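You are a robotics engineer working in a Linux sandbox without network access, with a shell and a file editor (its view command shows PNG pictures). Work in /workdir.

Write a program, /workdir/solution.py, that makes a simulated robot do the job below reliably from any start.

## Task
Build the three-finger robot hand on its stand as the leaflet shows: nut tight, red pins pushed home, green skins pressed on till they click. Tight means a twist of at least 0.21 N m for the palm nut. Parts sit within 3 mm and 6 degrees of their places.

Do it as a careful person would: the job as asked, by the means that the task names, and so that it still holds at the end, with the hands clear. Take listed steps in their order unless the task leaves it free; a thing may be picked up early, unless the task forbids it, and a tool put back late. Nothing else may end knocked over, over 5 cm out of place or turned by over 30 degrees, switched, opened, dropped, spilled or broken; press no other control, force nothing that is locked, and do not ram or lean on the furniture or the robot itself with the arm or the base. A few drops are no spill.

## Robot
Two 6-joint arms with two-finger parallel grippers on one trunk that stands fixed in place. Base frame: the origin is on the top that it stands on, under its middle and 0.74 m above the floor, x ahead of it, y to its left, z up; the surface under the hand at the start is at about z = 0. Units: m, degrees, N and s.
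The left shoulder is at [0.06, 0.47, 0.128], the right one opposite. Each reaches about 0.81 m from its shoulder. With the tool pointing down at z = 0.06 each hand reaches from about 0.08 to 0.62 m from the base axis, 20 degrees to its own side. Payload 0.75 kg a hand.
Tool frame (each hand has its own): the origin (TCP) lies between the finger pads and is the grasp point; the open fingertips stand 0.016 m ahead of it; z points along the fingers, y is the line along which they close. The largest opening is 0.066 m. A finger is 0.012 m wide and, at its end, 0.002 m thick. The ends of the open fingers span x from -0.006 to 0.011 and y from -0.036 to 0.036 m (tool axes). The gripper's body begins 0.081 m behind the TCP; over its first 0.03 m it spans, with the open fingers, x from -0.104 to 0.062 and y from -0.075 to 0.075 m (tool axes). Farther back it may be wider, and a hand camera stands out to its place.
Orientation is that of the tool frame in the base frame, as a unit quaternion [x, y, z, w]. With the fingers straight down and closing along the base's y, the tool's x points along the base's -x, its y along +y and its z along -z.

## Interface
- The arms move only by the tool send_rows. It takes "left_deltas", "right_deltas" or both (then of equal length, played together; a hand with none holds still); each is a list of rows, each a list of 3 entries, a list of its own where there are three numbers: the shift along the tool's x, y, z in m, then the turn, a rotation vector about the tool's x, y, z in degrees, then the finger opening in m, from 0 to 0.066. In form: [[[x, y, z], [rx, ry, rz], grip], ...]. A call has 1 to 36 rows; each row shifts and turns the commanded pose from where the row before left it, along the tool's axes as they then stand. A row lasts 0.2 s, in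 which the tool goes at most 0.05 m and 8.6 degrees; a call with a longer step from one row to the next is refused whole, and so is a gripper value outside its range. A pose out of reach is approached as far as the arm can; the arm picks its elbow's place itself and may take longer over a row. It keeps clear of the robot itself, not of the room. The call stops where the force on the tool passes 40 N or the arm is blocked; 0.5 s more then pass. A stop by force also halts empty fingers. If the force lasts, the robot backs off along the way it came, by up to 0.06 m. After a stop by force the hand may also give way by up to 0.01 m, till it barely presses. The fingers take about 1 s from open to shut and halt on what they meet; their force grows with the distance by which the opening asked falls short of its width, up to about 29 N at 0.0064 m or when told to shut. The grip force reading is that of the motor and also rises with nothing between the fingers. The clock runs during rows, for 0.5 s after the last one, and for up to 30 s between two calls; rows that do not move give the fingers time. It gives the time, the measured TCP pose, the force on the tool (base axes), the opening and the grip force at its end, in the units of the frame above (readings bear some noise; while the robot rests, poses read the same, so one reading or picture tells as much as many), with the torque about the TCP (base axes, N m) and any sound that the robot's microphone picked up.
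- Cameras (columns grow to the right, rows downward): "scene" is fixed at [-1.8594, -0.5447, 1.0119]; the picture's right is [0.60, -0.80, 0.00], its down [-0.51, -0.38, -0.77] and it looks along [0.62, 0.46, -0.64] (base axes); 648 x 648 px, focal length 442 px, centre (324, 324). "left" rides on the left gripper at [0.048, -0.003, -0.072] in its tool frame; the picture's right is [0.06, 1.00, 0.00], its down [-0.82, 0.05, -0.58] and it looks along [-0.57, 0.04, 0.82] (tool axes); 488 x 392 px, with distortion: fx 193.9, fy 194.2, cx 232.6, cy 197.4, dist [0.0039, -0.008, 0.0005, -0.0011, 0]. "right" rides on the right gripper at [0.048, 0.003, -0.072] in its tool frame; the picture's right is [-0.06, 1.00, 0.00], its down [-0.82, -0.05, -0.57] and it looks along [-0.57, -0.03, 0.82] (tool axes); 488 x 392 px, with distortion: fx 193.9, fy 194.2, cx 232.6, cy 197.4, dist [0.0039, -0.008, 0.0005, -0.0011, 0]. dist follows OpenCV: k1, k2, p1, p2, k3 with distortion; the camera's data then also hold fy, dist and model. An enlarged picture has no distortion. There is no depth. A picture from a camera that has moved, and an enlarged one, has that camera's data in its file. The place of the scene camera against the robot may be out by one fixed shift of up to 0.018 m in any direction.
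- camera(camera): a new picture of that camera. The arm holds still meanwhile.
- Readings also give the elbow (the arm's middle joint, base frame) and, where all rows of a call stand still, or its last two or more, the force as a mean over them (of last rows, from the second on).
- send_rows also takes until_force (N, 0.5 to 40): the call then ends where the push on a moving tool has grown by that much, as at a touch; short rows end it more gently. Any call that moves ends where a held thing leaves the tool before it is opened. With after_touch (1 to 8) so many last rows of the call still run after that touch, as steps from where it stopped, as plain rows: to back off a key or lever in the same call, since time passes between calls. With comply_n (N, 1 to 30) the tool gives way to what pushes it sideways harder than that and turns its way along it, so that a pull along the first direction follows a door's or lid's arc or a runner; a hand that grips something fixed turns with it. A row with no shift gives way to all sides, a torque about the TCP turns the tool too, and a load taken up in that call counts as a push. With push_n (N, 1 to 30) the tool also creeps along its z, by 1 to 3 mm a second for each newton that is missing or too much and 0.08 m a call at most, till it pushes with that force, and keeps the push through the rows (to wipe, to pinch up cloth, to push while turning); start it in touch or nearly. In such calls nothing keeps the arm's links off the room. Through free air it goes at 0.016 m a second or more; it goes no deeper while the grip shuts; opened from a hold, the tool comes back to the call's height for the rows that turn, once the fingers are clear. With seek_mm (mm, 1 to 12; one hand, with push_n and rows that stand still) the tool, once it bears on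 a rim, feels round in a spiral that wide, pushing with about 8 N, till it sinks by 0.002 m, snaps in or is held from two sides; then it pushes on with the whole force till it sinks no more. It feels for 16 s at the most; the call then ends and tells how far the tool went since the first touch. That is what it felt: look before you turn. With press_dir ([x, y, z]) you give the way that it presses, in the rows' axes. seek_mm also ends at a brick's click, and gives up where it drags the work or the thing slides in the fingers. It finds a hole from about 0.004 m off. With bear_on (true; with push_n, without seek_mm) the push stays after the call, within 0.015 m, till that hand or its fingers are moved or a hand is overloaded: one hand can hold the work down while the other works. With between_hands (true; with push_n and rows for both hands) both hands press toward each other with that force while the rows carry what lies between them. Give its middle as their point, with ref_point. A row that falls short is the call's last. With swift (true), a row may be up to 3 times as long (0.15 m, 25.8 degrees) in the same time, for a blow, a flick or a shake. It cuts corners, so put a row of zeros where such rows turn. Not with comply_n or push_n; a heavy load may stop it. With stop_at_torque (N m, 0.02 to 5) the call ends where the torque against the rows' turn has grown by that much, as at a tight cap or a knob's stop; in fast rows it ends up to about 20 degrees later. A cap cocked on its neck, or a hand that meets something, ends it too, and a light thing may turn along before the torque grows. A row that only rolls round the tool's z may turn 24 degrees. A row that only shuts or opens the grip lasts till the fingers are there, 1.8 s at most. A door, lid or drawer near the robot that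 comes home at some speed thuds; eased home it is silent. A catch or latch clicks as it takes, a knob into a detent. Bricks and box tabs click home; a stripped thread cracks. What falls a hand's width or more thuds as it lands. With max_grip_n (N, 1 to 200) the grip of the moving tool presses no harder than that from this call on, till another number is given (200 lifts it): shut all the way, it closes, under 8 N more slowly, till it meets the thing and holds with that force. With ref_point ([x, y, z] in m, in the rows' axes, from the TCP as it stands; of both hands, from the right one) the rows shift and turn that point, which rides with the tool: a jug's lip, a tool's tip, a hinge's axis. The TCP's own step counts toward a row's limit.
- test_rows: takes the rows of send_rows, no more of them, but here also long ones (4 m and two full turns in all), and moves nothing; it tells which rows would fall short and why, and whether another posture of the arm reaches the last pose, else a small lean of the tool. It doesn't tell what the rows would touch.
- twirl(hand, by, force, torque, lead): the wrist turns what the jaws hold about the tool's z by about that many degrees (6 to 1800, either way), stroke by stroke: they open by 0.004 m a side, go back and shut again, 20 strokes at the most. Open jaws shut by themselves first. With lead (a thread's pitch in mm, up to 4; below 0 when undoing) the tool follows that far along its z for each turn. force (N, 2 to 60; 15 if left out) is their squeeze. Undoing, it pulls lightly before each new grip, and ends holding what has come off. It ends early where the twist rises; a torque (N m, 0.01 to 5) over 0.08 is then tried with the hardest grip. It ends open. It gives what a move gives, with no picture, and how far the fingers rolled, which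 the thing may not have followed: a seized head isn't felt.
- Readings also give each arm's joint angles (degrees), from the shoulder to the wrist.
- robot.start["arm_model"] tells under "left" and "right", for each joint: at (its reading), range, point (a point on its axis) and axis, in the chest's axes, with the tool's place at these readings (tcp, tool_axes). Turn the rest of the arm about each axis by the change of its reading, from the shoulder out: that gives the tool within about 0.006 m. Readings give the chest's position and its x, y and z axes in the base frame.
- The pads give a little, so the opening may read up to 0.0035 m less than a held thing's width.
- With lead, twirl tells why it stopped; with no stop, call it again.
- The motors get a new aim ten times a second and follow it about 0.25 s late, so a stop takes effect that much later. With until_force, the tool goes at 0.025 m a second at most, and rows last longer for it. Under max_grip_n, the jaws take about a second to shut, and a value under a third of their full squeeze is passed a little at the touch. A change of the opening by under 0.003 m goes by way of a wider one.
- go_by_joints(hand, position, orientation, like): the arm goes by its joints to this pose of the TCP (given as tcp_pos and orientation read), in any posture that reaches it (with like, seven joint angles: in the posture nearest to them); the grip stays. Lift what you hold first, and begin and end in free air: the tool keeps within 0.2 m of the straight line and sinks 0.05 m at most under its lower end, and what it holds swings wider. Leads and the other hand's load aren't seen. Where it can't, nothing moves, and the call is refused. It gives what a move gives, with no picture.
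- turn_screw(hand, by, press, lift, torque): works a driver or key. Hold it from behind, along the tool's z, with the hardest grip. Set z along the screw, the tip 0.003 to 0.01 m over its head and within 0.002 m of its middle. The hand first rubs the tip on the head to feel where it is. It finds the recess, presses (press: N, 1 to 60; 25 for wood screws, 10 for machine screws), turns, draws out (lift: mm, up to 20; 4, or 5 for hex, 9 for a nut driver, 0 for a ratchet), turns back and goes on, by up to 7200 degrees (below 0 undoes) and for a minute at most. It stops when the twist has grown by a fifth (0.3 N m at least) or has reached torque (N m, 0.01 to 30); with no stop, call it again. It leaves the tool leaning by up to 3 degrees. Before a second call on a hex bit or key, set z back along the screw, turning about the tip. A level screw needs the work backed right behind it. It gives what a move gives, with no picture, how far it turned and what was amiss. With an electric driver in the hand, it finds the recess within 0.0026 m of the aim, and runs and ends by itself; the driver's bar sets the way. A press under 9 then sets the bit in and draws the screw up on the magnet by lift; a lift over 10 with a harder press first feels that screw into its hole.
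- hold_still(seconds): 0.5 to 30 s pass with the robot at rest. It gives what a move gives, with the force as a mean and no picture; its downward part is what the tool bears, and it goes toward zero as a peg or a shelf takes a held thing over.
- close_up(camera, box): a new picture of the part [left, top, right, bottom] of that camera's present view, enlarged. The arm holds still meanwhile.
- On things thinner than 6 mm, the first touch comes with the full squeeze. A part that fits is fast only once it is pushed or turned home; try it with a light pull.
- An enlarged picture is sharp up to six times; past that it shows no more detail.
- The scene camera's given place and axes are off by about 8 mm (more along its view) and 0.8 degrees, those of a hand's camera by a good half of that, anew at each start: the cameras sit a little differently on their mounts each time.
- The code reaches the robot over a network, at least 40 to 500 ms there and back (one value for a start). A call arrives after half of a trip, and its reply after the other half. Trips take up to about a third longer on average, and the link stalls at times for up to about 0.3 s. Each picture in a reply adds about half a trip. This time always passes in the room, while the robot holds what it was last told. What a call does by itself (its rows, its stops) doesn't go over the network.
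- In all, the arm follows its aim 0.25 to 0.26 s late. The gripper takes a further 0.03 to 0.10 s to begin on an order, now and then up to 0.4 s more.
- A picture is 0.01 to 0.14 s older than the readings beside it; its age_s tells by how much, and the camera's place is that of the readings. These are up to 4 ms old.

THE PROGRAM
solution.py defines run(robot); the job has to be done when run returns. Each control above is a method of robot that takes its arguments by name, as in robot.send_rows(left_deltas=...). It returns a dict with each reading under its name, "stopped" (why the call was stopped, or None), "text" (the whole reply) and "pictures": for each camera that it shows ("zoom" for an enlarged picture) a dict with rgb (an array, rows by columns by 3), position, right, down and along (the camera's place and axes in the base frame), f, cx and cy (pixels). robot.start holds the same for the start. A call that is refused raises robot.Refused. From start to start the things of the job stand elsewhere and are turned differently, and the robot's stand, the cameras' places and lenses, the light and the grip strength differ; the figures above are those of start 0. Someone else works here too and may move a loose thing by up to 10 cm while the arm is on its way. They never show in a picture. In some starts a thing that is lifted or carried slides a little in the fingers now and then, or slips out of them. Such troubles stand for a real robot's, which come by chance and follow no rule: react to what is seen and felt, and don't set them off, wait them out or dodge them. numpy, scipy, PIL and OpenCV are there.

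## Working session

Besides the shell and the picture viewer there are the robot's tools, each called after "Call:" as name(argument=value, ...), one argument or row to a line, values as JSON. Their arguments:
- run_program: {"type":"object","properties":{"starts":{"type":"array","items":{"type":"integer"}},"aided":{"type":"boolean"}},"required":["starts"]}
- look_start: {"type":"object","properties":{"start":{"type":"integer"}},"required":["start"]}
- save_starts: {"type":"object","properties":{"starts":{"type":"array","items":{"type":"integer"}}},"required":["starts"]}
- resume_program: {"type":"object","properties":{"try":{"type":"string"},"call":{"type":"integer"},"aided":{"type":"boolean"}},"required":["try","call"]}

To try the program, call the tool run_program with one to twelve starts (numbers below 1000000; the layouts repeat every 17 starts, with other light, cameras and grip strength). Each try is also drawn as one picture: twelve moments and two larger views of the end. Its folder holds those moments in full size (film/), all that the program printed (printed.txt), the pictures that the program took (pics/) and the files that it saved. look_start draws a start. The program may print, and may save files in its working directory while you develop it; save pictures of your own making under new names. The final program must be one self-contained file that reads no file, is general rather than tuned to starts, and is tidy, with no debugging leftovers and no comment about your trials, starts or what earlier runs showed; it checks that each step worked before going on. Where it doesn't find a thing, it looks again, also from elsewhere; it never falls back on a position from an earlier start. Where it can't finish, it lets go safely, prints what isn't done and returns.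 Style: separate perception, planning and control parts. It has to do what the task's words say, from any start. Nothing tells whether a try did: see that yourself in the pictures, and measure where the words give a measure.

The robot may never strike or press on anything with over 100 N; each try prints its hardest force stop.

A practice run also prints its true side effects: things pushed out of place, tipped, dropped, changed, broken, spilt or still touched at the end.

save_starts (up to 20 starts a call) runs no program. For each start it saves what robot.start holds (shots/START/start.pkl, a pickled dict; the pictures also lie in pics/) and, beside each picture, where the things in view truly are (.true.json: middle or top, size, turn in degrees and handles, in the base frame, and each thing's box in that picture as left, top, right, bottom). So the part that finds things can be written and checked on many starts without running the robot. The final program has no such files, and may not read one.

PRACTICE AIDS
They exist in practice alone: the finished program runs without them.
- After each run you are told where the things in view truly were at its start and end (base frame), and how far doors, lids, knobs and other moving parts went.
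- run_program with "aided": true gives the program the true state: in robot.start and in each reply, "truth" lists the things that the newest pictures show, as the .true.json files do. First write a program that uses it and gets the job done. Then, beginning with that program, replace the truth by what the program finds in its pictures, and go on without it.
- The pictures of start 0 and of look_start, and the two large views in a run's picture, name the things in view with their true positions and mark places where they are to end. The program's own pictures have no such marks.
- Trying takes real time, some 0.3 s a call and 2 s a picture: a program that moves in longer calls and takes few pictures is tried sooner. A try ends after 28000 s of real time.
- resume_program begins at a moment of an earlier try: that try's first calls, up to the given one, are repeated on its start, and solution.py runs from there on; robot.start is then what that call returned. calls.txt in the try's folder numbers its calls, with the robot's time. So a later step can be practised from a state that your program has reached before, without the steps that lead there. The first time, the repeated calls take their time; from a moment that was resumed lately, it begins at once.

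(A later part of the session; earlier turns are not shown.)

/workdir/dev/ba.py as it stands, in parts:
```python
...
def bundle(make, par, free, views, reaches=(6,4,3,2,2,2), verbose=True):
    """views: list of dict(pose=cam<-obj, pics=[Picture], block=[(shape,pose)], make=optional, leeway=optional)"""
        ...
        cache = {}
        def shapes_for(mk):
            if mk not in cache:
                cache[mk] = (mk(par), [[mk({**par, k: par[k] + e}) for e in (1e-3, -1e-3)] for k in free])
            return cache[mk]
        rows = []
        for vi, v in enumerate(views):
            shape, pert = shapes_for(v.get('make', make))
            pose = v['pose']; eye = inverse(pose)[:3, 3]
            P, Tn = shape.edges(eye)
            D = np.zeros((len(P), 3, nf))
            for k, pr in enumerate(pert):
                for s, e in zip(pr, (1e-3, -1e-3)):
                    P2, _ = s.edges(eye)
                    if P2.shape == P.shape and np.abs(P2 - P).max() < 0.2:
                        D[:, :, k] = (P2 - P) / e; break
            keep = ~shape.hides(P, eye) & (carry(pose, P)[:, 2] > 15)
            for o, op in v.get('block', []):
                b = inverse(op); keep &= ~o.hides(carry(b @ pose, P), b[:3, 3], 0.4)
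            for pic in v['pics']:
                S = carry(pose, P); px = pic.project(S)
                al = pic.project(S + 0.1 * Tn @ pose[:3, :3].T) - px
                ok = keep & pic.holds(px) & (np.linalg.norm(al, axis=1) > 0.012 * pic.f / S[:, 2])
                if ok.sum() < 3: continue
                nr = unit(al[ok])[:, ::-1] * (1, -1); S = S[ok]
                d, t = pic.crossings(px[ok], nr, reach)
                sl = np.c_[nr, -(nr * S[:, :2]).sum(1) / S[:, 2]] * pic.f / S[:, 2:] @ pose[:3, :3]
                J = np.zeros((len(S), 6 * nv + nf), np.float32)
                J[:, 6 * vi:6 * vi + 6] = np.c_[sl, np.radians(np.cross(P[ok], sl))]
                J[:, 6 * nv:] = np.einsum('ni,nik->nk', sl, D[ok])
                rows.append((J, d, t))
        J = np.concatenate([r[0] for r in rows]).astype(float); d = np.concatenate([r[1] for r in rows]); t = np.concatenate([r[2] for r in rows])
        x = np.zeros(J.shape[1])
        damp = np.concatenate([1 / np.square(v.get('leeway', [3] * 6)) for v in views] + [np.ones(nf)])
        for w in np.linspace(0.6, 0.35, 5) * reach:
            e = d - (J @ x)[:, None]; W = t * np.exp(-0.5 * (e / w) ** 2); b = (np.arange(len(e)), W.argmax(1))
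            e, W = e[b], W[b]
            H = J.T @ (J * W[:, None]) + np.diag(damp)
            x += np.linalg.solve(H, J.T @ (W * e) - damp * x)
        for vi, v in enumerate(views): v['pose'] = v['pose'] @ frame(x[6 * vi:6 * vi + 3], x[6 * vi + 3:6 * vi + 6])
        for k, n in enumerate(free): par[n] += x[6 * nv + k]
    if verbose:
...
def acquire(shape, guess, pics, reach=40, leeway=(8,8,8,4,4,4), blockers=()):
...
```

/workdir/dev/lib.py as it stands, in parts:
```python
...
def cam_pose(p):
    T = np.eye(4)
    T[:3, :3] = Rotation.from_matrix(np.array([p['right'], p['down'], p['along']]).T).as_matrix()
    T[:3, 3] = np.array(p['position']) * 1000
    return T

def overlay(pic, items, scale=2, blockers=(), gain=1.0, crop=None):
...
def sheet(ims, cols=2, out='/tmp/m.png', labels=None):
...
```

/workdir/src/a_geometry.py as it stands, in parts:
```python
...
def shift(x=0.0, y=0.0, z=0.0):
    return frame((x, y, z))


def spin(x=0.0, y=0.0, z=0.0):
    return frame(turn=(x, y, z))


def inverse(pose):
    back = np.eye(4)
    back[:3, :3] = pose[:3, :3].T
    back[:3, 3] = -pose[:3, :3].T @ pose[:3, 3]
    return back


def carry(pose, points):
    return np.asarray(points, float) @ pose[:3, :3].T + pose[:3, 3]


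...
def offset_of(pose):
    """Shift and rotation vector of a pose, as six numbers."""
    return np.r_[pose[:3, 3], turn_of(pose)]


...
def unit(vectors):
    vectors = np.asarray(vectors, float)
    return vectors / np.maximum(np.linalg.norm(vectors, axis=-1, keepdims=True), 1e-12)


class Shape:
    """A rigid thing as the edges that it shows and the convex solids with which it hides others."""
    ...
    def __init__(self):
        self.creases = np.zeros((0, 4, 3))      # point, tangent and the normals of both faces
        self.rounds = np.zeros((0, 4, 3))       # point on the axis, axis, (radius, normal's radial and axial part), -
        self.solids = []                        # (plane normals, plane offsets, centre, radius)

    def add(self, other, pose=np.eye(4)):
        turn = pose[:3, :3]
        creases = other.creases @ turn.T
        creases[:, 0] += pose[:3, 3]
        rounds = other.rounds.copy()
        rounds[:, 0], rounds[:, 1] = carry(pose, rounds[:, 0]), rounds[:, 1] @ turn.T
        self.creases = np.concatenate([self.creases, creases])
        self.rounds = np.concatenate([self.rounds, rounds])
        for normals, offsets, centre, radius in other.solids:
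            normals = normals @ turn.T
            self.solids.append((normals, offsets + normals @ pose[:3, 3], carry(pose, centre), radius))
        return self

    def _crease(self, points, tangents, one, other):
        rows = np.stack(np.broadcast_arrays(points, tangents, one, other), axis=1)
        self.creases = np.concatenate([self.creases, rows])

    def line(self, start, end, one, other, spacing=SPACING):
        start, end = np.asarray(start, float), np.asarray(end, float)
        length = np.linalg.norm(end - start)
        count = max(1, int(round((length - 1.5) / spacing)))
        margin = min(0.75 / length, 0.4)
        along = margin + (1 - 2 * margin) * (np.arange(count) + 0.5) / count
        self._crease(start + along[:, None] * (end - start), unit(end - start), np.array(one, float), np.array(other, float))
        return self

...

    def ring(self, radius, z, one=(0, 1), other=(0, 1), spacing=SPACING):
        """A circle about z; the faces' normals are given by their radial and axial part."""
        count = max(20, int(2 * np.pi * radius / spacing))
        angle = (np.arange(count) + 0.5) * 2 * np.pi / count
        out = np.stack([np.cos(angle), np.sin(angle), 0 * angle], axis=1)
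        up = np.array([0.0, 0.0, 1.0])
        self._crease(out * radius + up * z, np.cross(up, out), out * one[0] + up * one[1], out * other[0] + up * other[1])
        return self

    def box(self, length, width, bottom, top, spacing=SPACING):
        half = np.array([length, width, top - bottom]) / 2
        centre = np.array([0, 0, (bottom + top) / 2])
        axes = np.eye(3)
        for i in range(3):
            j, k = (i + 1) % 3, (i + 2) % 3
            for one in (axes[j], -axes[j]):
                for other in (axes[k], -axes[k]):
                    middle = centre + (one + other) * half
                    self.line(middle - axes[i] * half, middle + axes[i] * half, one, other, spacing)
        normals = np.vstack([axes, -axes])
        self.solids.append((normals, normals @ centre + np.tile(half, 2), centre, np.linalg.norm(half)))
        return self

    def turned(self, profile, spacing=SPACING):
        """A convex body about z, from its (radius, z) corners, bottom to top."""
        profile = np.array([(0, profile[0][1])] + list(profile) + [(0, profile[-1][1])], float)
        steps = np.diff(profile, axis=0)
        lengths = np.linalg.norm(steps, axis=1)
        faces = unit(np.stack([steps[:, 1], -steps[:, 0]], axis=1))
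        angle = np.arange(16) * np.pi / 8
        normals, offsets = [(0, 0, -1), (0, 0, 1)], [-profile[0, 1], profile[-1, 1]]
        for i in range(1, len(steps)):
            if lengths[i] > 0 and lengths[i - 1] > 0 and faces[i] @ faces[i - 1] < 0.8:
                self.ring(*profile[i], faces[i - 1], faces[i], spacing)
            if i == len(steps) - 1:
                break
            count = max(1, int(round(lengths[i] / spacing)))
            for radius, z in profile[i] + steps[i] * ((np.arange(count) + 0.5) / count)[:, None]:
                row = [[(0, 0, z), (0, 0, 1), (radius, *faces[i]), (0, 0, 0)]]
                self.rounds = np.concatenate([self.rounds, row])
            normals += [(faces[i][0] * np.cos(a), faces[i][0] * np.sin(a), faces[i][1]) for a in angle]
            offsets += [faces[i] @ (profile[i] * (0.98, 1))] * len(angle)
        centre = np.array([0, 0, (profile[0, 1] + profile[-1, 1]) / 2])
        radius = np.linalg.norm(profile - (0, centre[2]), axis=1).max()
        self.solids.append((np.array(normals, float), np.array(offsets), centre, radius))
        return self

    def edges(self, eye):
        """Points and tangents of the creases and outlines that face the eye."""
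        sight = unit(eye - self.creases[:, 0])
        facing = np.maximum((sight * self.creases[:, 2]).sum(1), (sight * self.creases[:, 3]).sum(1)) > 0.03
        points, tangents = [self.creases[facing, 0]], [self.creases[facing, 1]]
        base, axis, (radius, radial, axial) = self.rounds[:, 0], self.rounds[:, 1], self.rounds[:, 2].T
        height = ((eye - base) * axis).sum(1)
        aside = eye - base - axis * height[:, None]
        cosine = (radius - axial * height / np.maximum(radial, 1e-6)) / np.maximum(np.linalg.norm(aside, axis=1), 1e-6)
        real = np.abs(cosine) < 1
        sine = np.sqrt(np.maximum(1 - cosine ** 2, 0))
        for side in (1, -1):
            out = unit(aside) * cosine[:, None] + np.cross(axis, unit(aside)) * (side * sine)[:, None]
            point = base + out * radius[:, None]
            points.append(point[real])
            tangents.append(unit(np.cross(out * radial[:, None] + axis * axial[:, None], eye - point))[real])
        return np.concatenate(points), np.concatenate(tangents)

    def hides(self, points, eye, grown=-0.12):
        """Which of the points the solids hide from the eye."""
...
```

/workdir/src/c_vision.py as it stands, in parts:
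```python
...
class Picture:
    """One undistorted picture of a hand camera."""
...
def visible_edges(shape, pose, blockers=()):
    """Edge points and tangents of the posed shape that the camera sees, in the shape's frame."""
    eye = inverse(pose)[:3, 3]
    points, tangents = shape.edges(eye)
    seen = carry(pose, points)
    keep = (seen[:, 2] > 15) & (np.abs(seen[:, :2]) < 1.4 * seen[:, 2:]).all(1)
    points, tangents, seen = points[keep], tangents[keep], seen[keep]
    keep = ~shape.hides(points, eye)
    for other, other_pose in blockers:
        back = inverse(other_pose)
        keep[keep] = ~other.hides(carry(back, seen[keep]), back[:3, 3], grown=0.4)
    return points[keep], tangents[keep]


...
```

View /tmp/m.png

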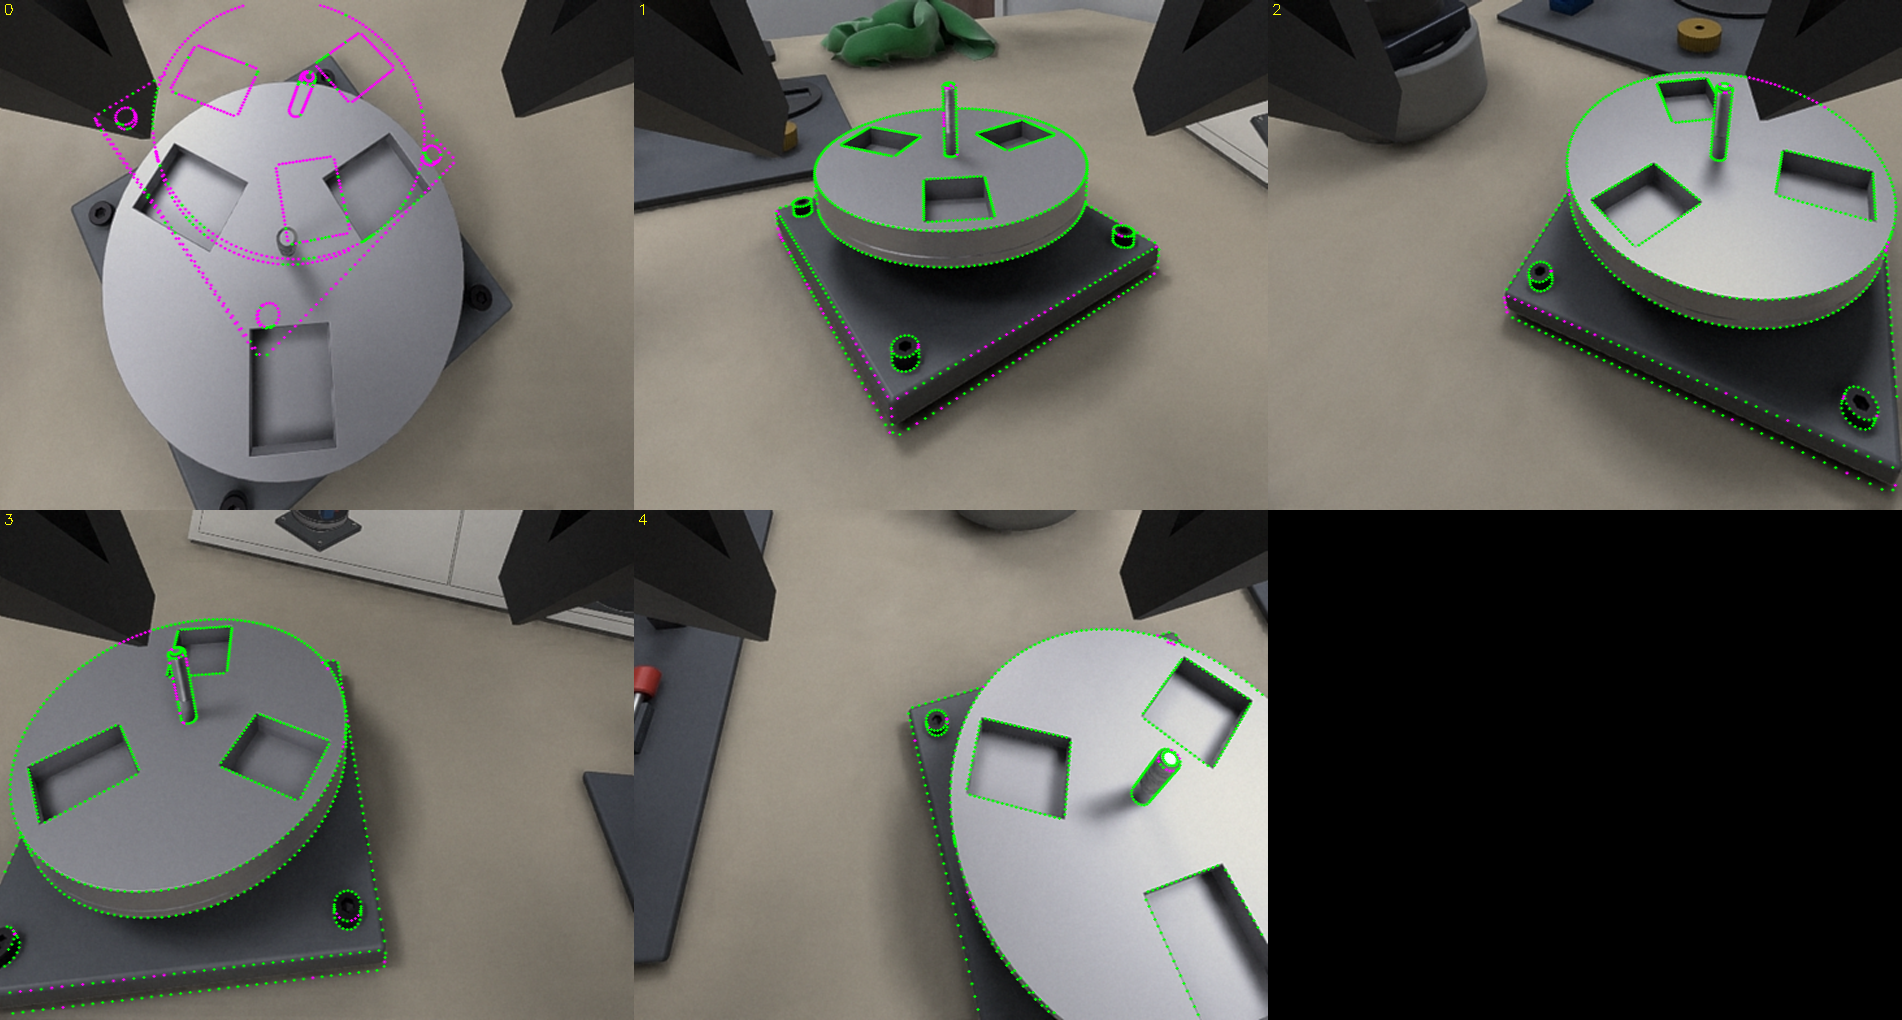

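```bash
cd /workdir; cat > /tmp/a.py <<'EOF'
import sys; sys.path.insert(0,'/workdir/dev')
from ba import *
rec,seen=pickle.load(open('runs/008_start0/rec.pkl','rb'))
def stand(p):
    s=Shape()
    s.turned([(p['r'],p['zb']),(p['r'],p['zt'])],2)
    s.turned([(p['sr'],p['zt']),(p['sr'],p['sz']-p['c']),(p['sr']-p['c2'],p['sz'])])
    for k in range(3):
        s.add(Shape().rim(p['pl'],p['pb'],p['zt']), spin(z=120*k)@shift(p['pr']))
    for k in range(4):
        s.add(Shape().turned([(p['br'],p['ph']),(p['br'],p['bz'])]), spin(z=90*k)@shift(p['bx'],p['bx']))
    return s
p=dict(ph=13.5,r=60,zb=36,zt=50,sr=2.9,sz=83,pl=31.1,pb=25.1,pr=38,br=4.3,bz=19,bx=54,c=1,c2=1)
Tw=shift(209,-3,0)@spin(z=10)
views=[]
for i in range(6,11):
    pics=[Picture(q) for q in rec[i][3]]
    g=inverse(cam_pose(rec[i][3][0]))@Tw
    f=acquire(stand(p),g,pics,45)
    views.append(dict(pose=f.pose,pics=pics[1:],g=g))
p=bundle(stand,p,[k for k in p if k not in('r','zt')],views,reaches=(6,4,3,2,2,2))
for v in views: print(offset_of(v['g']@inverse(v['pose'])))

def knuckle(p):
    s=Shape().box(p['fl'],p['fw'],0,p['fh']).box(p['bl'],p['fw'],p['fh'],p['kh']).rim(p['sl'],p['sw'],p['kh'])
    for sg in (1,-1): s.add(Shape().ring(p['hr'],p['fw']/2),shift(z=p['hz'])@spin(x=90*sg))
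    return s
def cover(p):
    s=Shape().turned([(p['cr'],0),(p['cr'],p['ct'])],2).turned([(p['ur'],p['ct']),(p['ur'],p['uh'])]).ring(p['br'],p['uh'])
    for k in range(3): s.add(Shape().rim(p['wl'],p['ww'],p['ct']),spin(z=120*k)@shift(p['wr']))
    return s
def nut(p):
    return Shape().turned([(p['nr'],0),(p['nr'],p['nh'])]).ring(p['nb'],p['nh'])
def kitA(p):
    s=Shape().box(p['L'],p['W'],0,p['H'],3)
    for k in range(3): s.add(knuckle(p),shift(p['kx%d'%k],p['ky%d'%k],p['z0'])@spin(z=p['ka%d'%k]))
    s.add(cover(p),shift(p['cx'],p['cy'],p['z1'])@spin(z=p['ca']))
    s.add(nut(p),shift(p['nx'],p['ny'],p['z2']))
    return s
Tw=shift(89,214,0)@spin(z=-93)
for P in ([30,283,0],[27,217,0],[24,151,0],[128,250,0],[140,144,0]): print(carry(inverse(Tw),P))
p=dict(fl=30,fw=24,fh=10,bl=22,kh=41,sl=12.5,sw=12.5,hr=3.3,hz=29,cr=60,ct=4,ur=14,uh=23,br=3.4,wl=23.5,ww=25.5,wr=38,nr=15,nh=14,nb=3,L=220,W=220,H=7,z0=7,z1=7,z2=7,
 kx0=-66,kx1=0,kx2=66,ky0=-62,ky1=-62,ky2=-62,ka0=0,ka1=0,ka2=0,cx=-38,cy=37,ca=90,nx=67,ny=55)
views=[]
for i in range(11,17):
    pics=[Picture(q) for q in rec[i][3]]
    g=inverse(cam_pose(rec[i][3][0]))@Tw
    f=acquire(kitA(p),g,pics[:2],45)
    print(i,f.score)
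    views.append(dict(pose=f.pose,pics=pics[1:],g=g))
p=bundle(kitA,p,[k for k in p if k not in('cr','z0','kx1','ky1','ka1')],views,reaches=(12,10,8,6,4,3,2,2,2))
for v in views: print(offset_of(v['g']@inverse(v['pose'])))
sheet([overlay(views[i]['pics'][j],[(kitA(p),views[i]['pose'])],1.3,gain=1.4) for i,j in ((0,0),(3,1),(4,1),(2,2),(3,2),(4,3))],3)
EOF
time python3 /tmp/a.py
```

```text
inl 0.81 rms 0.34 ph=14.03(0.08) zb=36.15(0.04) sr=2.81(0.02) sz=83.26(0.05) pl=31.13(0.04) pb=25.17(0.03) pr=38.09(0.02) br=4.44(0.03) bz=18.84(0.06) bx=54.17(0.03) c=1.16(0.38) c2=0.87(0.04)
[ 4.68 23.37 -2.63 -5.07 -0.67 -3.62]
[-0.7   0.58  5.24  1.18 -1.34 -0.03]
[ 2.44 -0.68  1.98  2.26 -0.07  2.34]
[ 2.83  5.2   8.59 -1.89 -2.34  0.69]
[ 4.77 -0.56  0.56  1.7   0.08  3.14]
[-65.82 -62.53   0.  ]
[  0.25 -62.07   0.  ]
[ 66.32 -61.61   0.  ]
[-37.99  37.06   0.  ]
[67.23 54.59  0.  ]
11 0.79717016
12 0.70134115
13 0.74920475
14 0.75093603
15 0.75786227
16 0.6964462
inl 0.93 rms 0.37 fl=30.12(0.03) fw=23.83(0.02) fh=8.89(0.03) bl=21.97(0.02) kh=40.12(0.03) sl=12.30(0.04) sw=10.62(0.05) hr=3.10(0.02) hz=29.21(0.05) ct=5.74(0.58) ur=14.81(0.01) uh=23.85(0.58) br=3.56(0.02) wl=23.34(0.03) ww=25.41(0.03) wr=38.13(0.02) nr=14.87(0.01) nh=13.10(0.05) nb=3.25(0.02) L=220.28(0.10) W=220.28(0.10) H=5.30(0.05) z1=5.09(0.58) z2=6.91(0.06) kx0=-66.21(0.02) kx2=66.27(0.03) ky0=-62.01(0.03) ky2=-62.07(0.03) ka0=0.01(0.08) ka2=-0.04(0.07) cx=-38.08(0.03) cy=38.31(0.03) ca=90.02(0.03) nx=68.23(0.04) ny=55.29(0.03)
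[ 9.09  1.45  6.12  1.1  -0.6   1.77]
[ 8.65 -0.47  4.1   1.08 -1.51  1.25]
[ 8.05  0.16  4.83  1.05 -1.8   0.69]
[ 8.42  0.93  4.53 -0.57 -2.18  0.87]
[ 7.22  1.24  3.05 -1.01 -1.74  1.29]
[ 4.45 -0.89  4.35 -0.89 -1.77  1.14]
real	0m12.549s
user	0m15.349s
sys	0m0.444s
```

View /tmp/m.png

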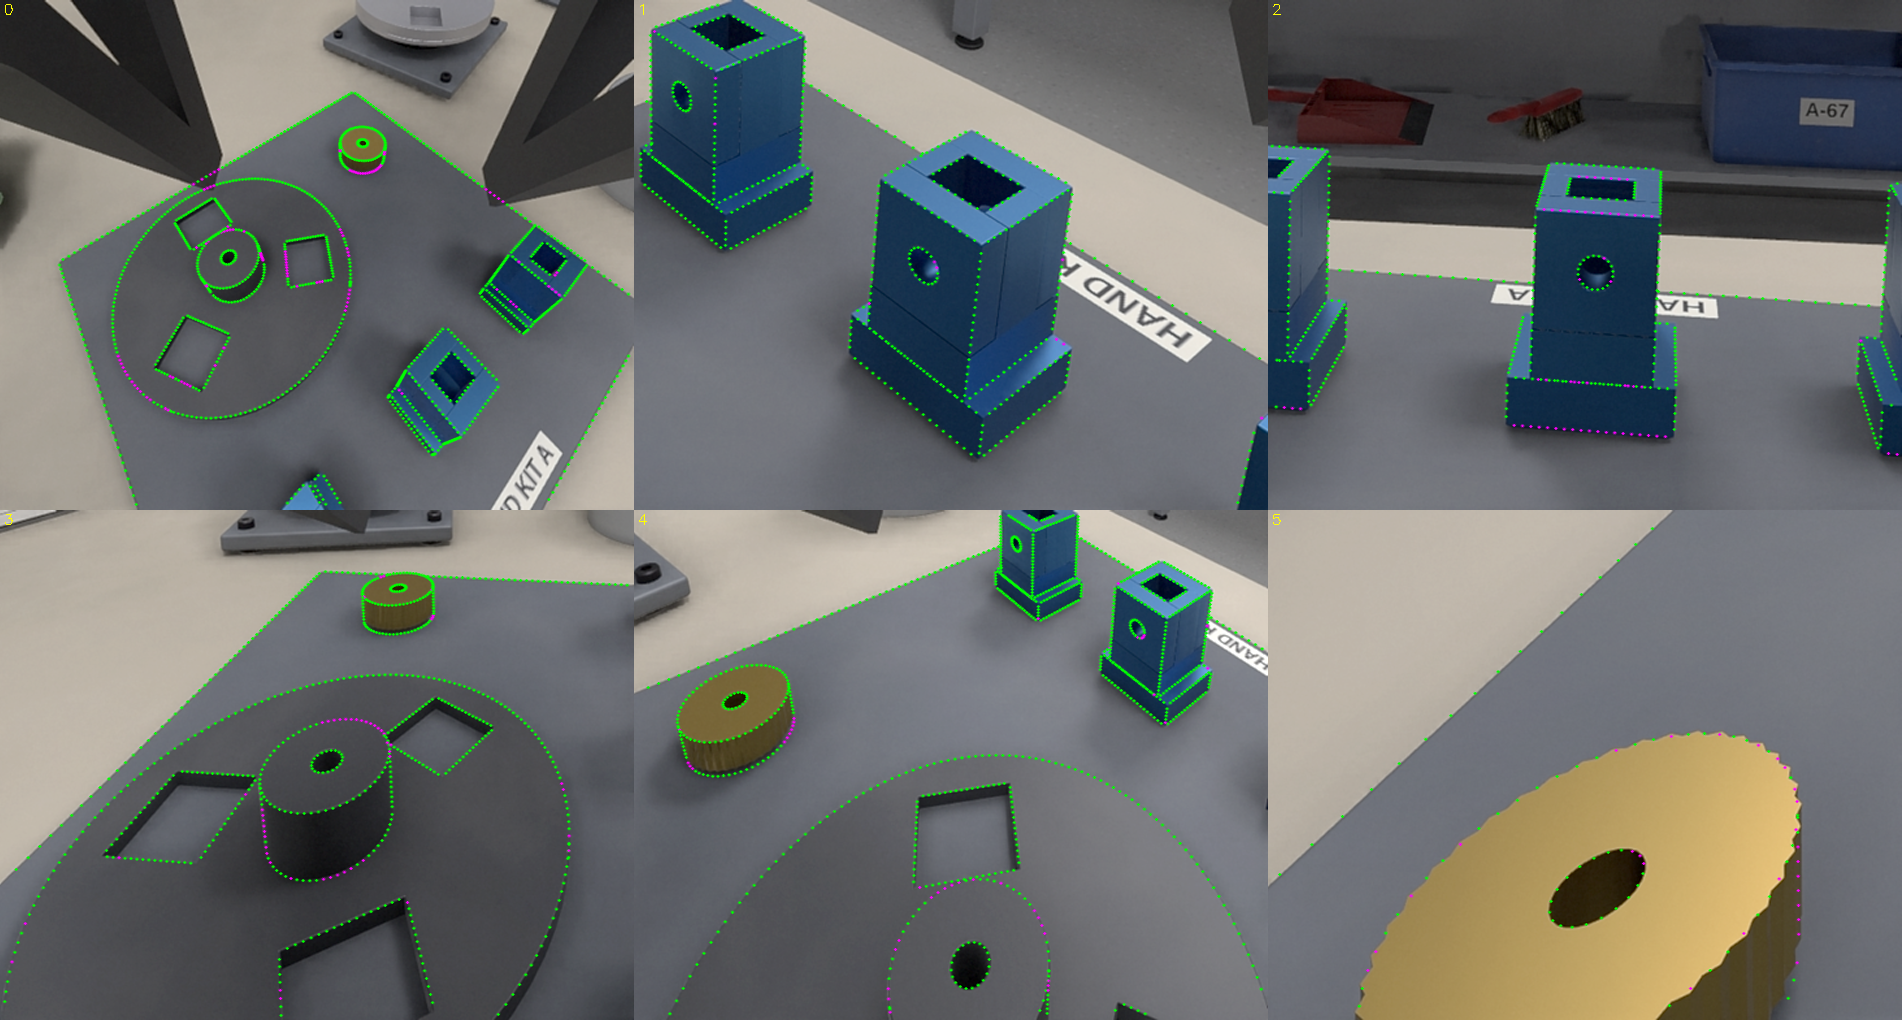

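```bash
cd /workdir; cat > /tmp/a.py <<'EOF'
import sys; sys.path.insert(0,'/workdir/dev')
from ba import *
rec,seen=pickle.load(open('runs/008_start0/rec.pkl','rb'))
def dome(r,z,h=None,n=5):
    h=r if h is None else h
    return [(r*np.cos(a),z+h*np.sin(a)) for a in np.linspace(0,np.pi/2*0.93,n+1)]
def link(p):
    s=Shape().box(p['ll'],p['lw'],p['lz'],p['lh']).ring(p['lr'],p['lh'])
    for sg in (1,-1):
        for z in (p['s1'],p['s2']): s.add(Shape().ring(p['sr'],p['lw']/2+p['so']),shift(z=z)@spin(x=90*sg))
    return s
def pin(p):
    s=Shape().turned([(p['hr'],-p['hl']),(p['hr'],0)]).turned([(p['pr'],0),(p['pr'],p['pl']-p['pc']),(p['pt'],p['pl'])])
    return Shape().add(s,spin(x=-90))
def core(p):
    return Shape().turned([(p['cr'],p['c0']),(p['cr'],p['c1'])]).turned([(p['dr'],p['c1'])]+dome(p['dr'],p['dz'],p['dh']))
def skin(p):
    return Shape().turned([(p['kr'],p['k0'])]+dome(p['kr'],p['kz'],p['kh']))
def kitB(p):
    s=Shape().box(p['L'],p['W'],0,p['H'],3)
    for k in (-1,0,1):
        x=k*p['dx']
        s.add(link(p),shift(x,p['ly'],0)).add(Shape().box(p['al'],p['aw'],p['H'],p['lz']),shift(x,p['ly'],0))
        s.add(pin(p),shift(x,p['py'],p['pz']))
        s.add(core(p),shift(x,p['cy'],0)).add(Shape().box(p['bl'],p['bl'],p['H'],p['c0']),shift(x,p['cy'],0))
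        s.add(skin(p),shift(x,p['ky'],0))
    return s
Tw=shift(119,-262,0)@spin(z=-91)
p=dict(L=200,W=220,H=6,dx=62,ly=80,py=16,cy=-32,ky=-76,pz=13.5,ll=22,lw=20,lz=29,lh=75,lr=4.5,s1=38,s2=58,sr=2.6,so=0.5,al=20,aw=18,
 hr=6.5,hl=12,pr=2.5,pl=26,pc=2,pt=1,cr=9.5,c0=17,c1=25,dr=5.5,dz=38.5,dh=5.5,bl=16,kr=9.5,k0=7,kz=24.5,kh=9.5)
views=[]
for i in range(0,6):
    pics=[Picture(q) for q in rec[i][3]]
    g=inverse(cam_pose(rec[i][3][0]))@Tw
    f=acquire(kitB(p),g,pics[:2],45)
    print(i,f.score)
    views.append(dict(pose=f.pose,pics=pics[1:],g=g))
p=bundle(kitB,p,[k for k in p if k not in('dx','lh','ly')],views,reaches=(14,12,10,8,6,4,3,2,2,2))
for v in views: print(offset_of(v['g']@inverse(v['pose'])))
sheet([overlay(views[i]['pics'][j],[(kitB(p),views[i]['pose'])],1.3,gain=1.4) for i,j in ((3,0),(3,1),(2,2),(5,2),(2,3),(2,4))],3)
EOF
time python3 /tmp/a.py
```

```text
0 0.7548658
1 0.6258616
2 0.60969377
3 0.75702083
4 0.7305987
5 0.77845776
inl 0.83 rms 0.46 L=199.54(0.08) W=219.58(0.05) H=6.62(0.04) py=15.93(0.02) cy=-32.08(0.02) ky=-76.17(0.03) pz=13.38(0.03) ll=21.63(0.02) lw=19.62(0.02) lz=29.50(0.04) lr=4.36(0.01) s1=37.00(0.06) s2=56.97(0.05) sr=2.83(0.02) so=0.44(0.02) al=20.29(0.03) aw=18.33(0.03) hr=6.40(0.01) hl=11.66(0.03) pr=2.55(0.01) pl=26.04(0.03) pc=2.12(0.13) pt=1.23(0.04) cr=8.92(0.01) c0=16.93(0.04) c1=27.07(0.04) dr=5.98(0.01) dz=39.40(0.19) dh=5.04(0.33) bl=16.32(0.02) kr=9.39(0.01) k0=7.24(0.05) kz=24.85(0.14) kh=9.40(0.20)
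[ 1.81  5.9   8.34 -1.34 -2.67 -0.21]
[-2.89  4.61 11.19 -1.46 -1.84 -0.2 ]
[1.31 0.6  4.29 1.85 1.31 2.59]
[ 0.86 -0.48  2.03  1.33  1.2   2.95]
[ 3.05 -0.83  0.31  0.68  1.33  3.  ]
[-3.7   2.62  2.17  2.   -2.58  0.18]
real	0m17.168s
user	0m19.164s
sys	0m0.336s
```

View /tmp/m.png

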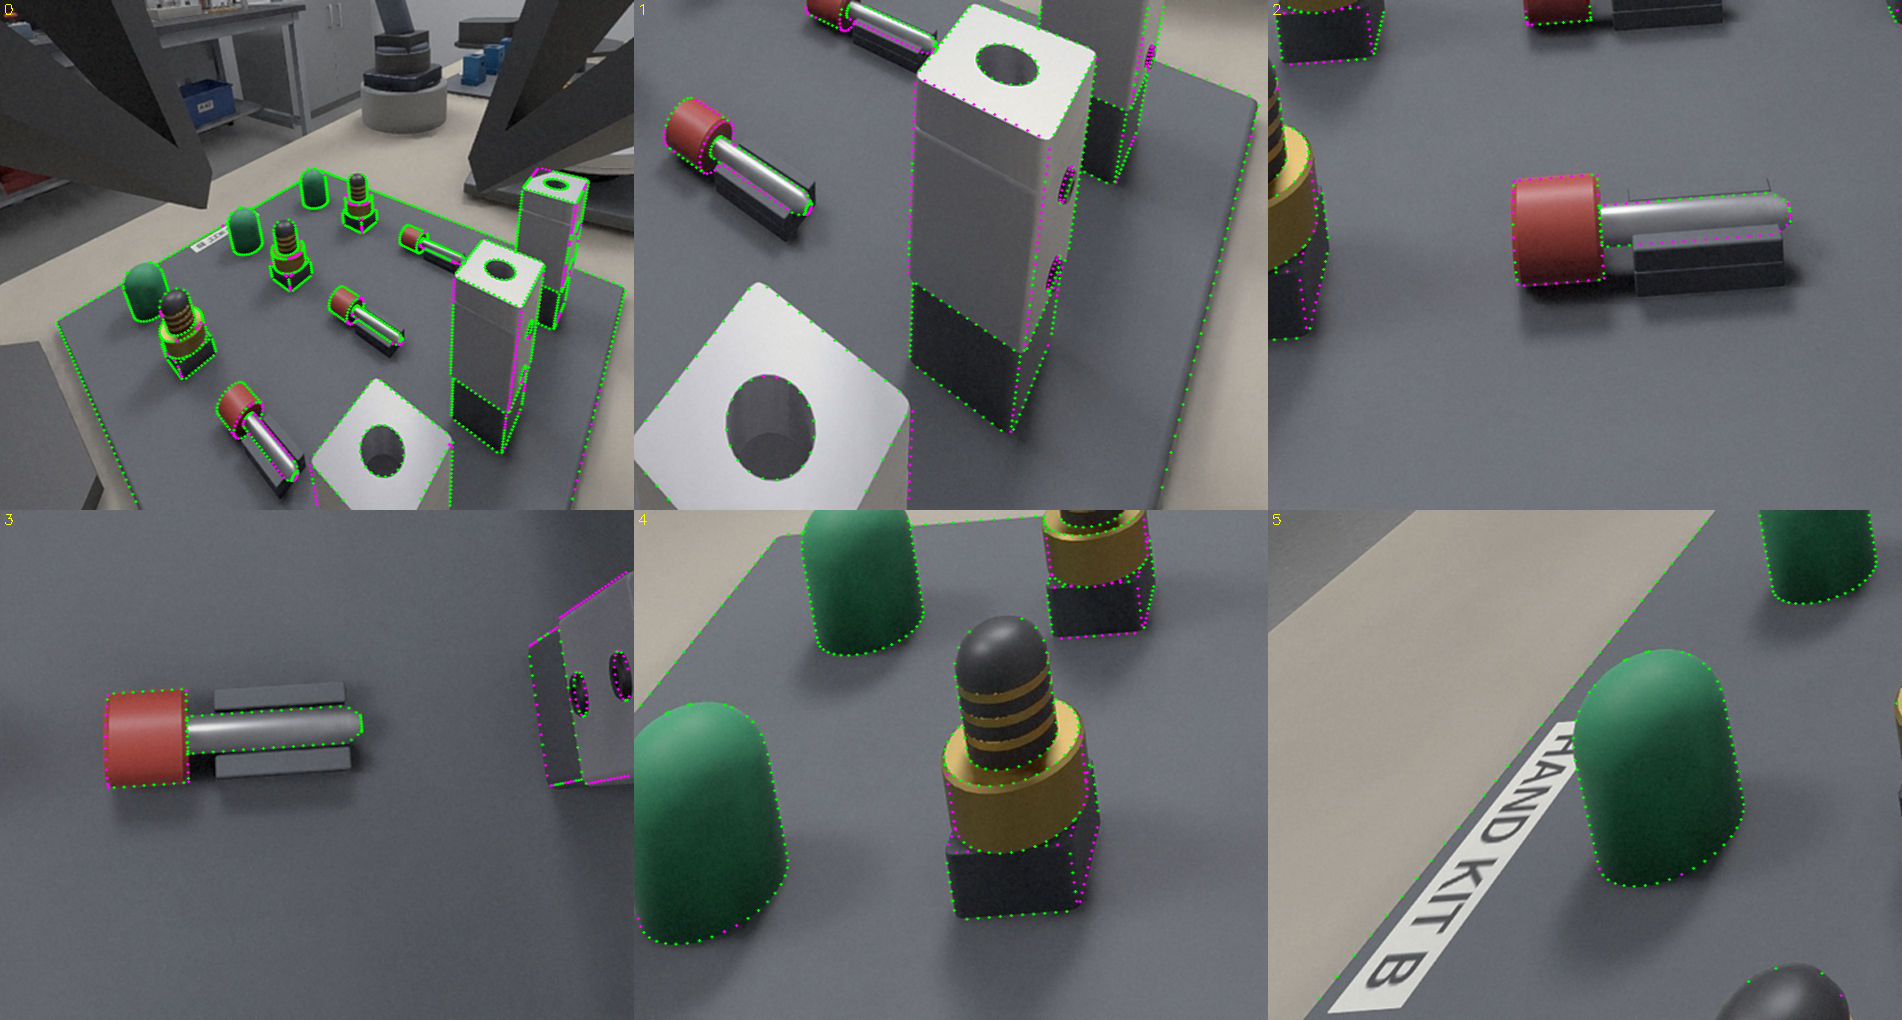

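```bash
cd /workdir; python3 - <<'EOF'
s=open('src/a_geometry.py').read()
s=s.replace('''        self.creases = np.zeros((0, 4, 3))      # point, tangent and the normals of both faces
        self.rounds = np.zeros((0, 4, 3))       # point on the axis, axis, (radius, normal's radial and axial part), -
''','''        self.creases = np.zeros((0, 4, 3))      # point, tangent and the normals of both faces
        self.fillets = np.zeros(0)              # the radius with which each crease is rounded
        self.rounds = np.zeros((0, 3, 3))       # point on the axis, axis, (radius, normal's radial and axial part)
''')
s=s.replace('''        self.rounds = np.concatenate([self.rounds, rounds])
        for normals''','''        self.fillets = np.concatenate([self.fillets, other.fillets])
        self.rounds = np.concatenate([self.rounds, rounds])
        for normals''')
s=s.replace('''    def _crease(self, points, tangents, one, other):
        rows = np.stack(np.broadcast_arrays(points, tangents, one, other), axis=1)
        self.creases = np.concatenate([self.creases, rows])
''','''    def _crease(self, points, tangents, one, other, fillet):
        rows = np.stack(np.broadcast_arrays(points, tangents, one, other), axis=1)
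        self.creases = np.concatenate([self.creases, rows])
        self.fillets = np.concatenate([self.fillets, np.full(len(rows), float(fillet))])
''')
s=s.replace("def line(self, start, end, one, other, spacing=SPACING):","def line(self, start, end, one, other, spacing=SPACING, fillet=0.0):")
s=s.replace("margin = min(0.75 / length, 0.4)","margin = min((0.75 + fillet) / length, 0.4)")
s=s.replace("unit(end - start), np.array(one, float), np.array(other, float))","unit(end - start), unit(one), unit(other), fillet)")
s=s.replace("def ring(self, radius, z, one=(0, 1), other=(0, 1), spacing=SPACING):","def ring(self, radius, z, one=(0, 1), other=(0, 1), spacing=SPACING, fillet=0.0):")
s=s.replace("        self._crease(out * radius + up * z, np.cross(up, out), out * one[0] + up * one[1], out * other[0] + up * other[1])","        faces = [out * face[0] + up * face[1] for face in (one, other)]\n        self._crease(out * radius + up * z, np.cross(up, out), *faces, fillet)")
s=s.replace("def box(self, length, width, bottom, top, spacing=SPACING):","def box(self, length, width, bottom, top, spacing=SPACING, fillet=0.0):")
s=s.replace("middle + axes[i] * half, one, other, spacing)","middle + axes[i] * half, one, other, spacing, fillet)")
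s=s.replace("def turned(self, profile, spacing=SPACING):","def turned(self, profile, spacing=SPACING, fillet=0.0):")
s=s.replace("self.ring(*profile[i], faces[i - 1], faces[i], spacing)","self.ring(*profile[i], faces[i - 1], faces[i], spacing, fillet)")
s=s.replace("(radius, *faces[i]), (0, 0, 0)]]","(radius, *faces[i])]]")
s=s.replace('''        sight = unit(eye - self.creases[:, 0])
        facing = np.maximum((sight * self.creases[:, 2]).sum(1), (sight * self.creases[:, 3]).sum(1)) > 0.03
        points, tangents = [self.creases[facing, 0]], [self.creases[facing, 1]]
''','''        corner, tangent, one, other = self.creases.transpose(1, 0, 2)
        sight = unit(eye - corner)
        faces = np.stack([(sight * one).sum(1), (sight * other).sum(1)])
        facing = faces.max(0) > 0.03
        grazing = unit(np.cross(tangent, sight))
        grazing *= np.sign((grazing * (one + other)).sum(1, keepdims=True))
        bulge = np.where(faces.min(0)[:, None] > 0.03, unit(one + other), grazing)
        rounded = corner + (bulge - one - other) * self.fillets[:, None]
        points, tangents = [rounded[facing]], [tangent[facing]]
        corners = [corner[facing]]
''')
s=s.replace('''            points.append(point[real])
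''','''            points.append(point[real])
            corners.append(point[real])
''')
s=s.replace('''        return np.concatenate(points), np.concatenate(tangents)
''','''        shown = ~self.hides(np.concatenate(corners), eye)
        return np.concatenate(points)[shown], np.concatenate(tangents)[shown]
''')
s=s.replace('''that face the eye."""''','''that the eye sees."""''')
open('src/a_geometry.py','w').write(s)
s=open('src/c_vision.py').read()
s=s.replace('''    eye = inverse(pose)[:3, 3]
    points, tangents = shape.edges(eye)
''','''    points, tangents = shape.edges(inverse(pose)[:3, 3])
''').replace('''    points, tangents, seen = points[keep], tangents[keep], seen[keep]
    keep = ~shape.hides(points, eye)
''','')
open('src/c_vision.py','w').write(s)
s=open('dev/ba.py').read()
s=s.replace("keep = ~shape.hides(P, eye) & (carry","keep = (carry")
s=s.replace("        damp = np","        damp = np")
open('dev/ba.py','w').write(s)
EOF
cat > /tmp/a.py <<'EOF'
import sys; sys.path.insert(0,'/workdir/dev')
from ba import *
rec,seen=pickle.load(open('runs/008_start0/rec.pkl','rb'))
def dome(r,z,h=None,n=5):
    h=r if h is None else h
    return [(r*np.cos(a),z+h*np.sin(a)) for a in np.linspace(0,np.pi/2*0.93,n+1)]
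def link(p):
    s=Shape().box(p['ll'],p['lw'],p['lz'],p['lh'],fillet=p['lf']).ring(p['lr'],p['lh'])
    for sg in (1,-1):
        for z in (p['s1'],p['s2']): s.add(Shape().ring(p['sr'],p['lw']/2+p['so']),shift(z=z)@spin(x=90*sg))
    return s
def pin(p):
    s=Shape().turned([(p['hr'],-p['hl']),(p['hr'],0)],fillet=p['hf']).turned([(p['pr'],0),(p['pr'],p['pl']-p['pc']),(p['pt'],p['pl'])])
    return Shape().add(s,spin(x=-90))
def core(p):
    return Shape().turned([(p['cr'],p['c0']),(p['cr'],p['c1']-p['cc']),(p['ct'],p['c1'])]).turned([(p['dr'],p['c1'])]+dome(p['dr'],p['dz'],p['dh']))
def skin(p):
    return Shape().turned([(p['kr'],p['k0'])]+dome(p['kr'],p['kz'],p['kh']))
def kitB(p):
    s=Shape().box(p['L'],p['W'],0,p['H'],3,fillet=p['bf'])
    for k in (-1,0,1):
        x=k*p['dx']
        s.add(link(p),shift(x+p['lx%d'%k],p['ly']+p['ly%d'%k],0)@spin(z=p['la%d'%k])).add(Shape().box(p['al'],p['aw'],p['H'],p['lz']),shift(x,p['ly'],0))
        s.add(pin(p),shift(x,p['py'],p['pz'])@spin(x=p['pa']))
        s.add(core(p),shift(x,p['cy'],0)).add(Shape().box(p['bl'],p['bl'],p['H'],p['c0']),shift(x,p['cy'],0))
        s.add(skin(p),shift(x,p['ky'],0))
    return s
Tw=shift(119,-262,0)@spin(z=-91)
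p=dict(L=200,W=220,H=7,bf=1.5,dx=62,ly=80,py=16,cy=-32,ky=-76,pz=13.5,pa=0,ll=22,lw=20,lz=29.5,lh=75,lf=1,lr=4.4,s1=37,s2=57,sr=2.8,so=0.5,al=20.3,aw=18.3,
 hr=6.5,hl=12,hf=0.7,pr=2.5,pl=26,pc=2,pt=1.2,cr=9.5,cc=1,ct=8.5,c0=17,c1=27,dr=6,dz=38.5,dh=6,bl=16.3,kr=9.5,k0=7,kz=24.5,kh=9.5)
for k in (-1,0,1): p.update({'lx%d'%k:0,'ly%d'%k:0,'la%d'%k:0})
views=[]
for i in range(0,6):
    pics=[Picture(q) for q in rec[i][3]]
    g=inverse(cam_pose(rec[i][3][0]))@Tw
    f=acquire(kitB(p),g,pics[:2],45)
    views.append(dict(pose=f.pose,pics=pics[1:],g=g))
p=bundle(kitB,p,[k for k in p if k not in('dx','H','ly')],views,reaches=(5,4,3,2,2,2,2))
sheet([overlay(views[i]['pics'][j],[(kitB(p),views[i]['pose'])],1.3,gain=1.4) for i,j in ((1,1),(3,1),(2,2),(5,1),(2,3),(3,3))],3)
EOF
time python3 /tmp/a.py
cat > /tmp/b.py <<'EOF'
import sys; sys.path.insert(0,'/workdir/dev')
from ba import *
def fing(p,g):
    s=Shape(); n=(0.5,0,-1)
    for sg in (1,-1):
        y=g/2+p['y0']; L=30
        a=np.array([p['x0'],sg*y,p['z0']]); b=np.array([p['x1'],sg*y,p['z1']]); c=np.array([p['x2'],sg*(y+p['t']),16])
        s.line(a+[p['s0']*2,0,-2],a+[p['s0']*L,sg*p['a']*L,-L],n,n,1.0)
        s.line(a,b,n,n,0.6)
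        s.line(c,c+[p['s2']*20,sg*p['sy']*20,-20],n,n,1.0)
    return s
p=dict(x0=-2,x1=8,x2=8,y0=0,z0=16,z1=16,t=2,s0=-0.25,a=0.06,s2=0.25,sy=0.3)
def tool(r,h):
    T=np.eye(4);T[:3,:3]=Rotation.from_quat(r[h+'_orientation']).as_matrix();T[:3,3]=np.array(r[h+'_tcp_pos'])*1000;return T
data=[]
for st in (1,2,3,4):
    rec=pickle.load(open('runs/007_start%d/rec.pkl'%st,'rb'))
    for h in ('right','left'):
        e=[(r[h+'_finger_gap']*1000,Picture(q),inverse(cam_pose(q))@tool(r,h)) for tag,r,q in rec if tag[0]==h and tag[2]=='zoom']
        data.append(e); print(st,h,offset_of(inverse(e[0][2])))
pickle.dump(data,open('/tmp/fing.pkl','wb'))
sheet([overlay(e[0][1],[(fing(p,e[0][0]),e[0][2])],0.9,gain=1.4) for e in data],4,out='/tmp/m2.png')
EOF
python3 /tmp/b.py
```

```text
inl 0.85 rms 0.44 L=200.18(0.09) W=220.01(0.07) bf=0.87(0.09) py=15.98(0.02) cy=-32.06(0.02) ky=-76.13(0.03) pz=13.76(0.03) pa=-0.07(0.08) ll=21.76(0.03) lw=19.78(0.04) lz=29.72(0.05) lh=75.33(0.04) lf=0.29(0.06) lr=4.36(0.01) s1=37.27(0.06) s2=57.26(0.06) sr=2.83(0.02) so=0.35(0.03) al=20.23(0.04) aw=18.42(0.03) hr=6.46(0.01) hl=12.07(0.03) hf=1.24(0.06) pr=2.54(0.01) pl=26.01(0.03) pc=1.98(0.12) pt=1.19(0.04) cr=9.42(0.01) cc=1.62(0.24) ct=8.90(0.01) c0=17.74(0.03) c1=27.32(0.03) dr=5.97(0.01) dz=39.64(0.19) dh=5.06(0.32) bl=16.34(0.02) kr=9.39(0.01) k0=7.46(0.04) kz=25.10(0.14) kh=9.33(0.19) lx-1=-0.11(0.03) ly-1=-0.08(0.03) la-1=-0.77(0.11) lx0=-0.04(0.02) ly0=-0.02(0.02) la0=0.07(0.07) lx1=-0.04(0.02) ly1=0.02(0.03) la1=0.16(0.09)
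1 right [ 48.95   2.93 -71.12 -26.95 -28.56  90.3 ]
1 left [ 47.33  -2.53 -70.91 -28.06 -26.45  83.62]
2 right [ 48.45   2.35 -71.74 -26.94 -28.45  90.2 ]
2 left [ 47.63  -2.27 -70.94 -28.13 -26.47  83.52]
3 right [ 48.82   3.35 -71.45 -26.91 -28.5   90.25]
3 left [ 47.37  -2.38 -70.72 -28.13 -26.42  83.6 ]
4 right [ 48.37   3.83 -71.2  -26.82 -28.75  90.15]
4 left [ 47.05  -2.94 -71.01 -27.98 -26.56  83.59]
real	0m35.995s
user	0m37.474s
sys	0m0.386s
```

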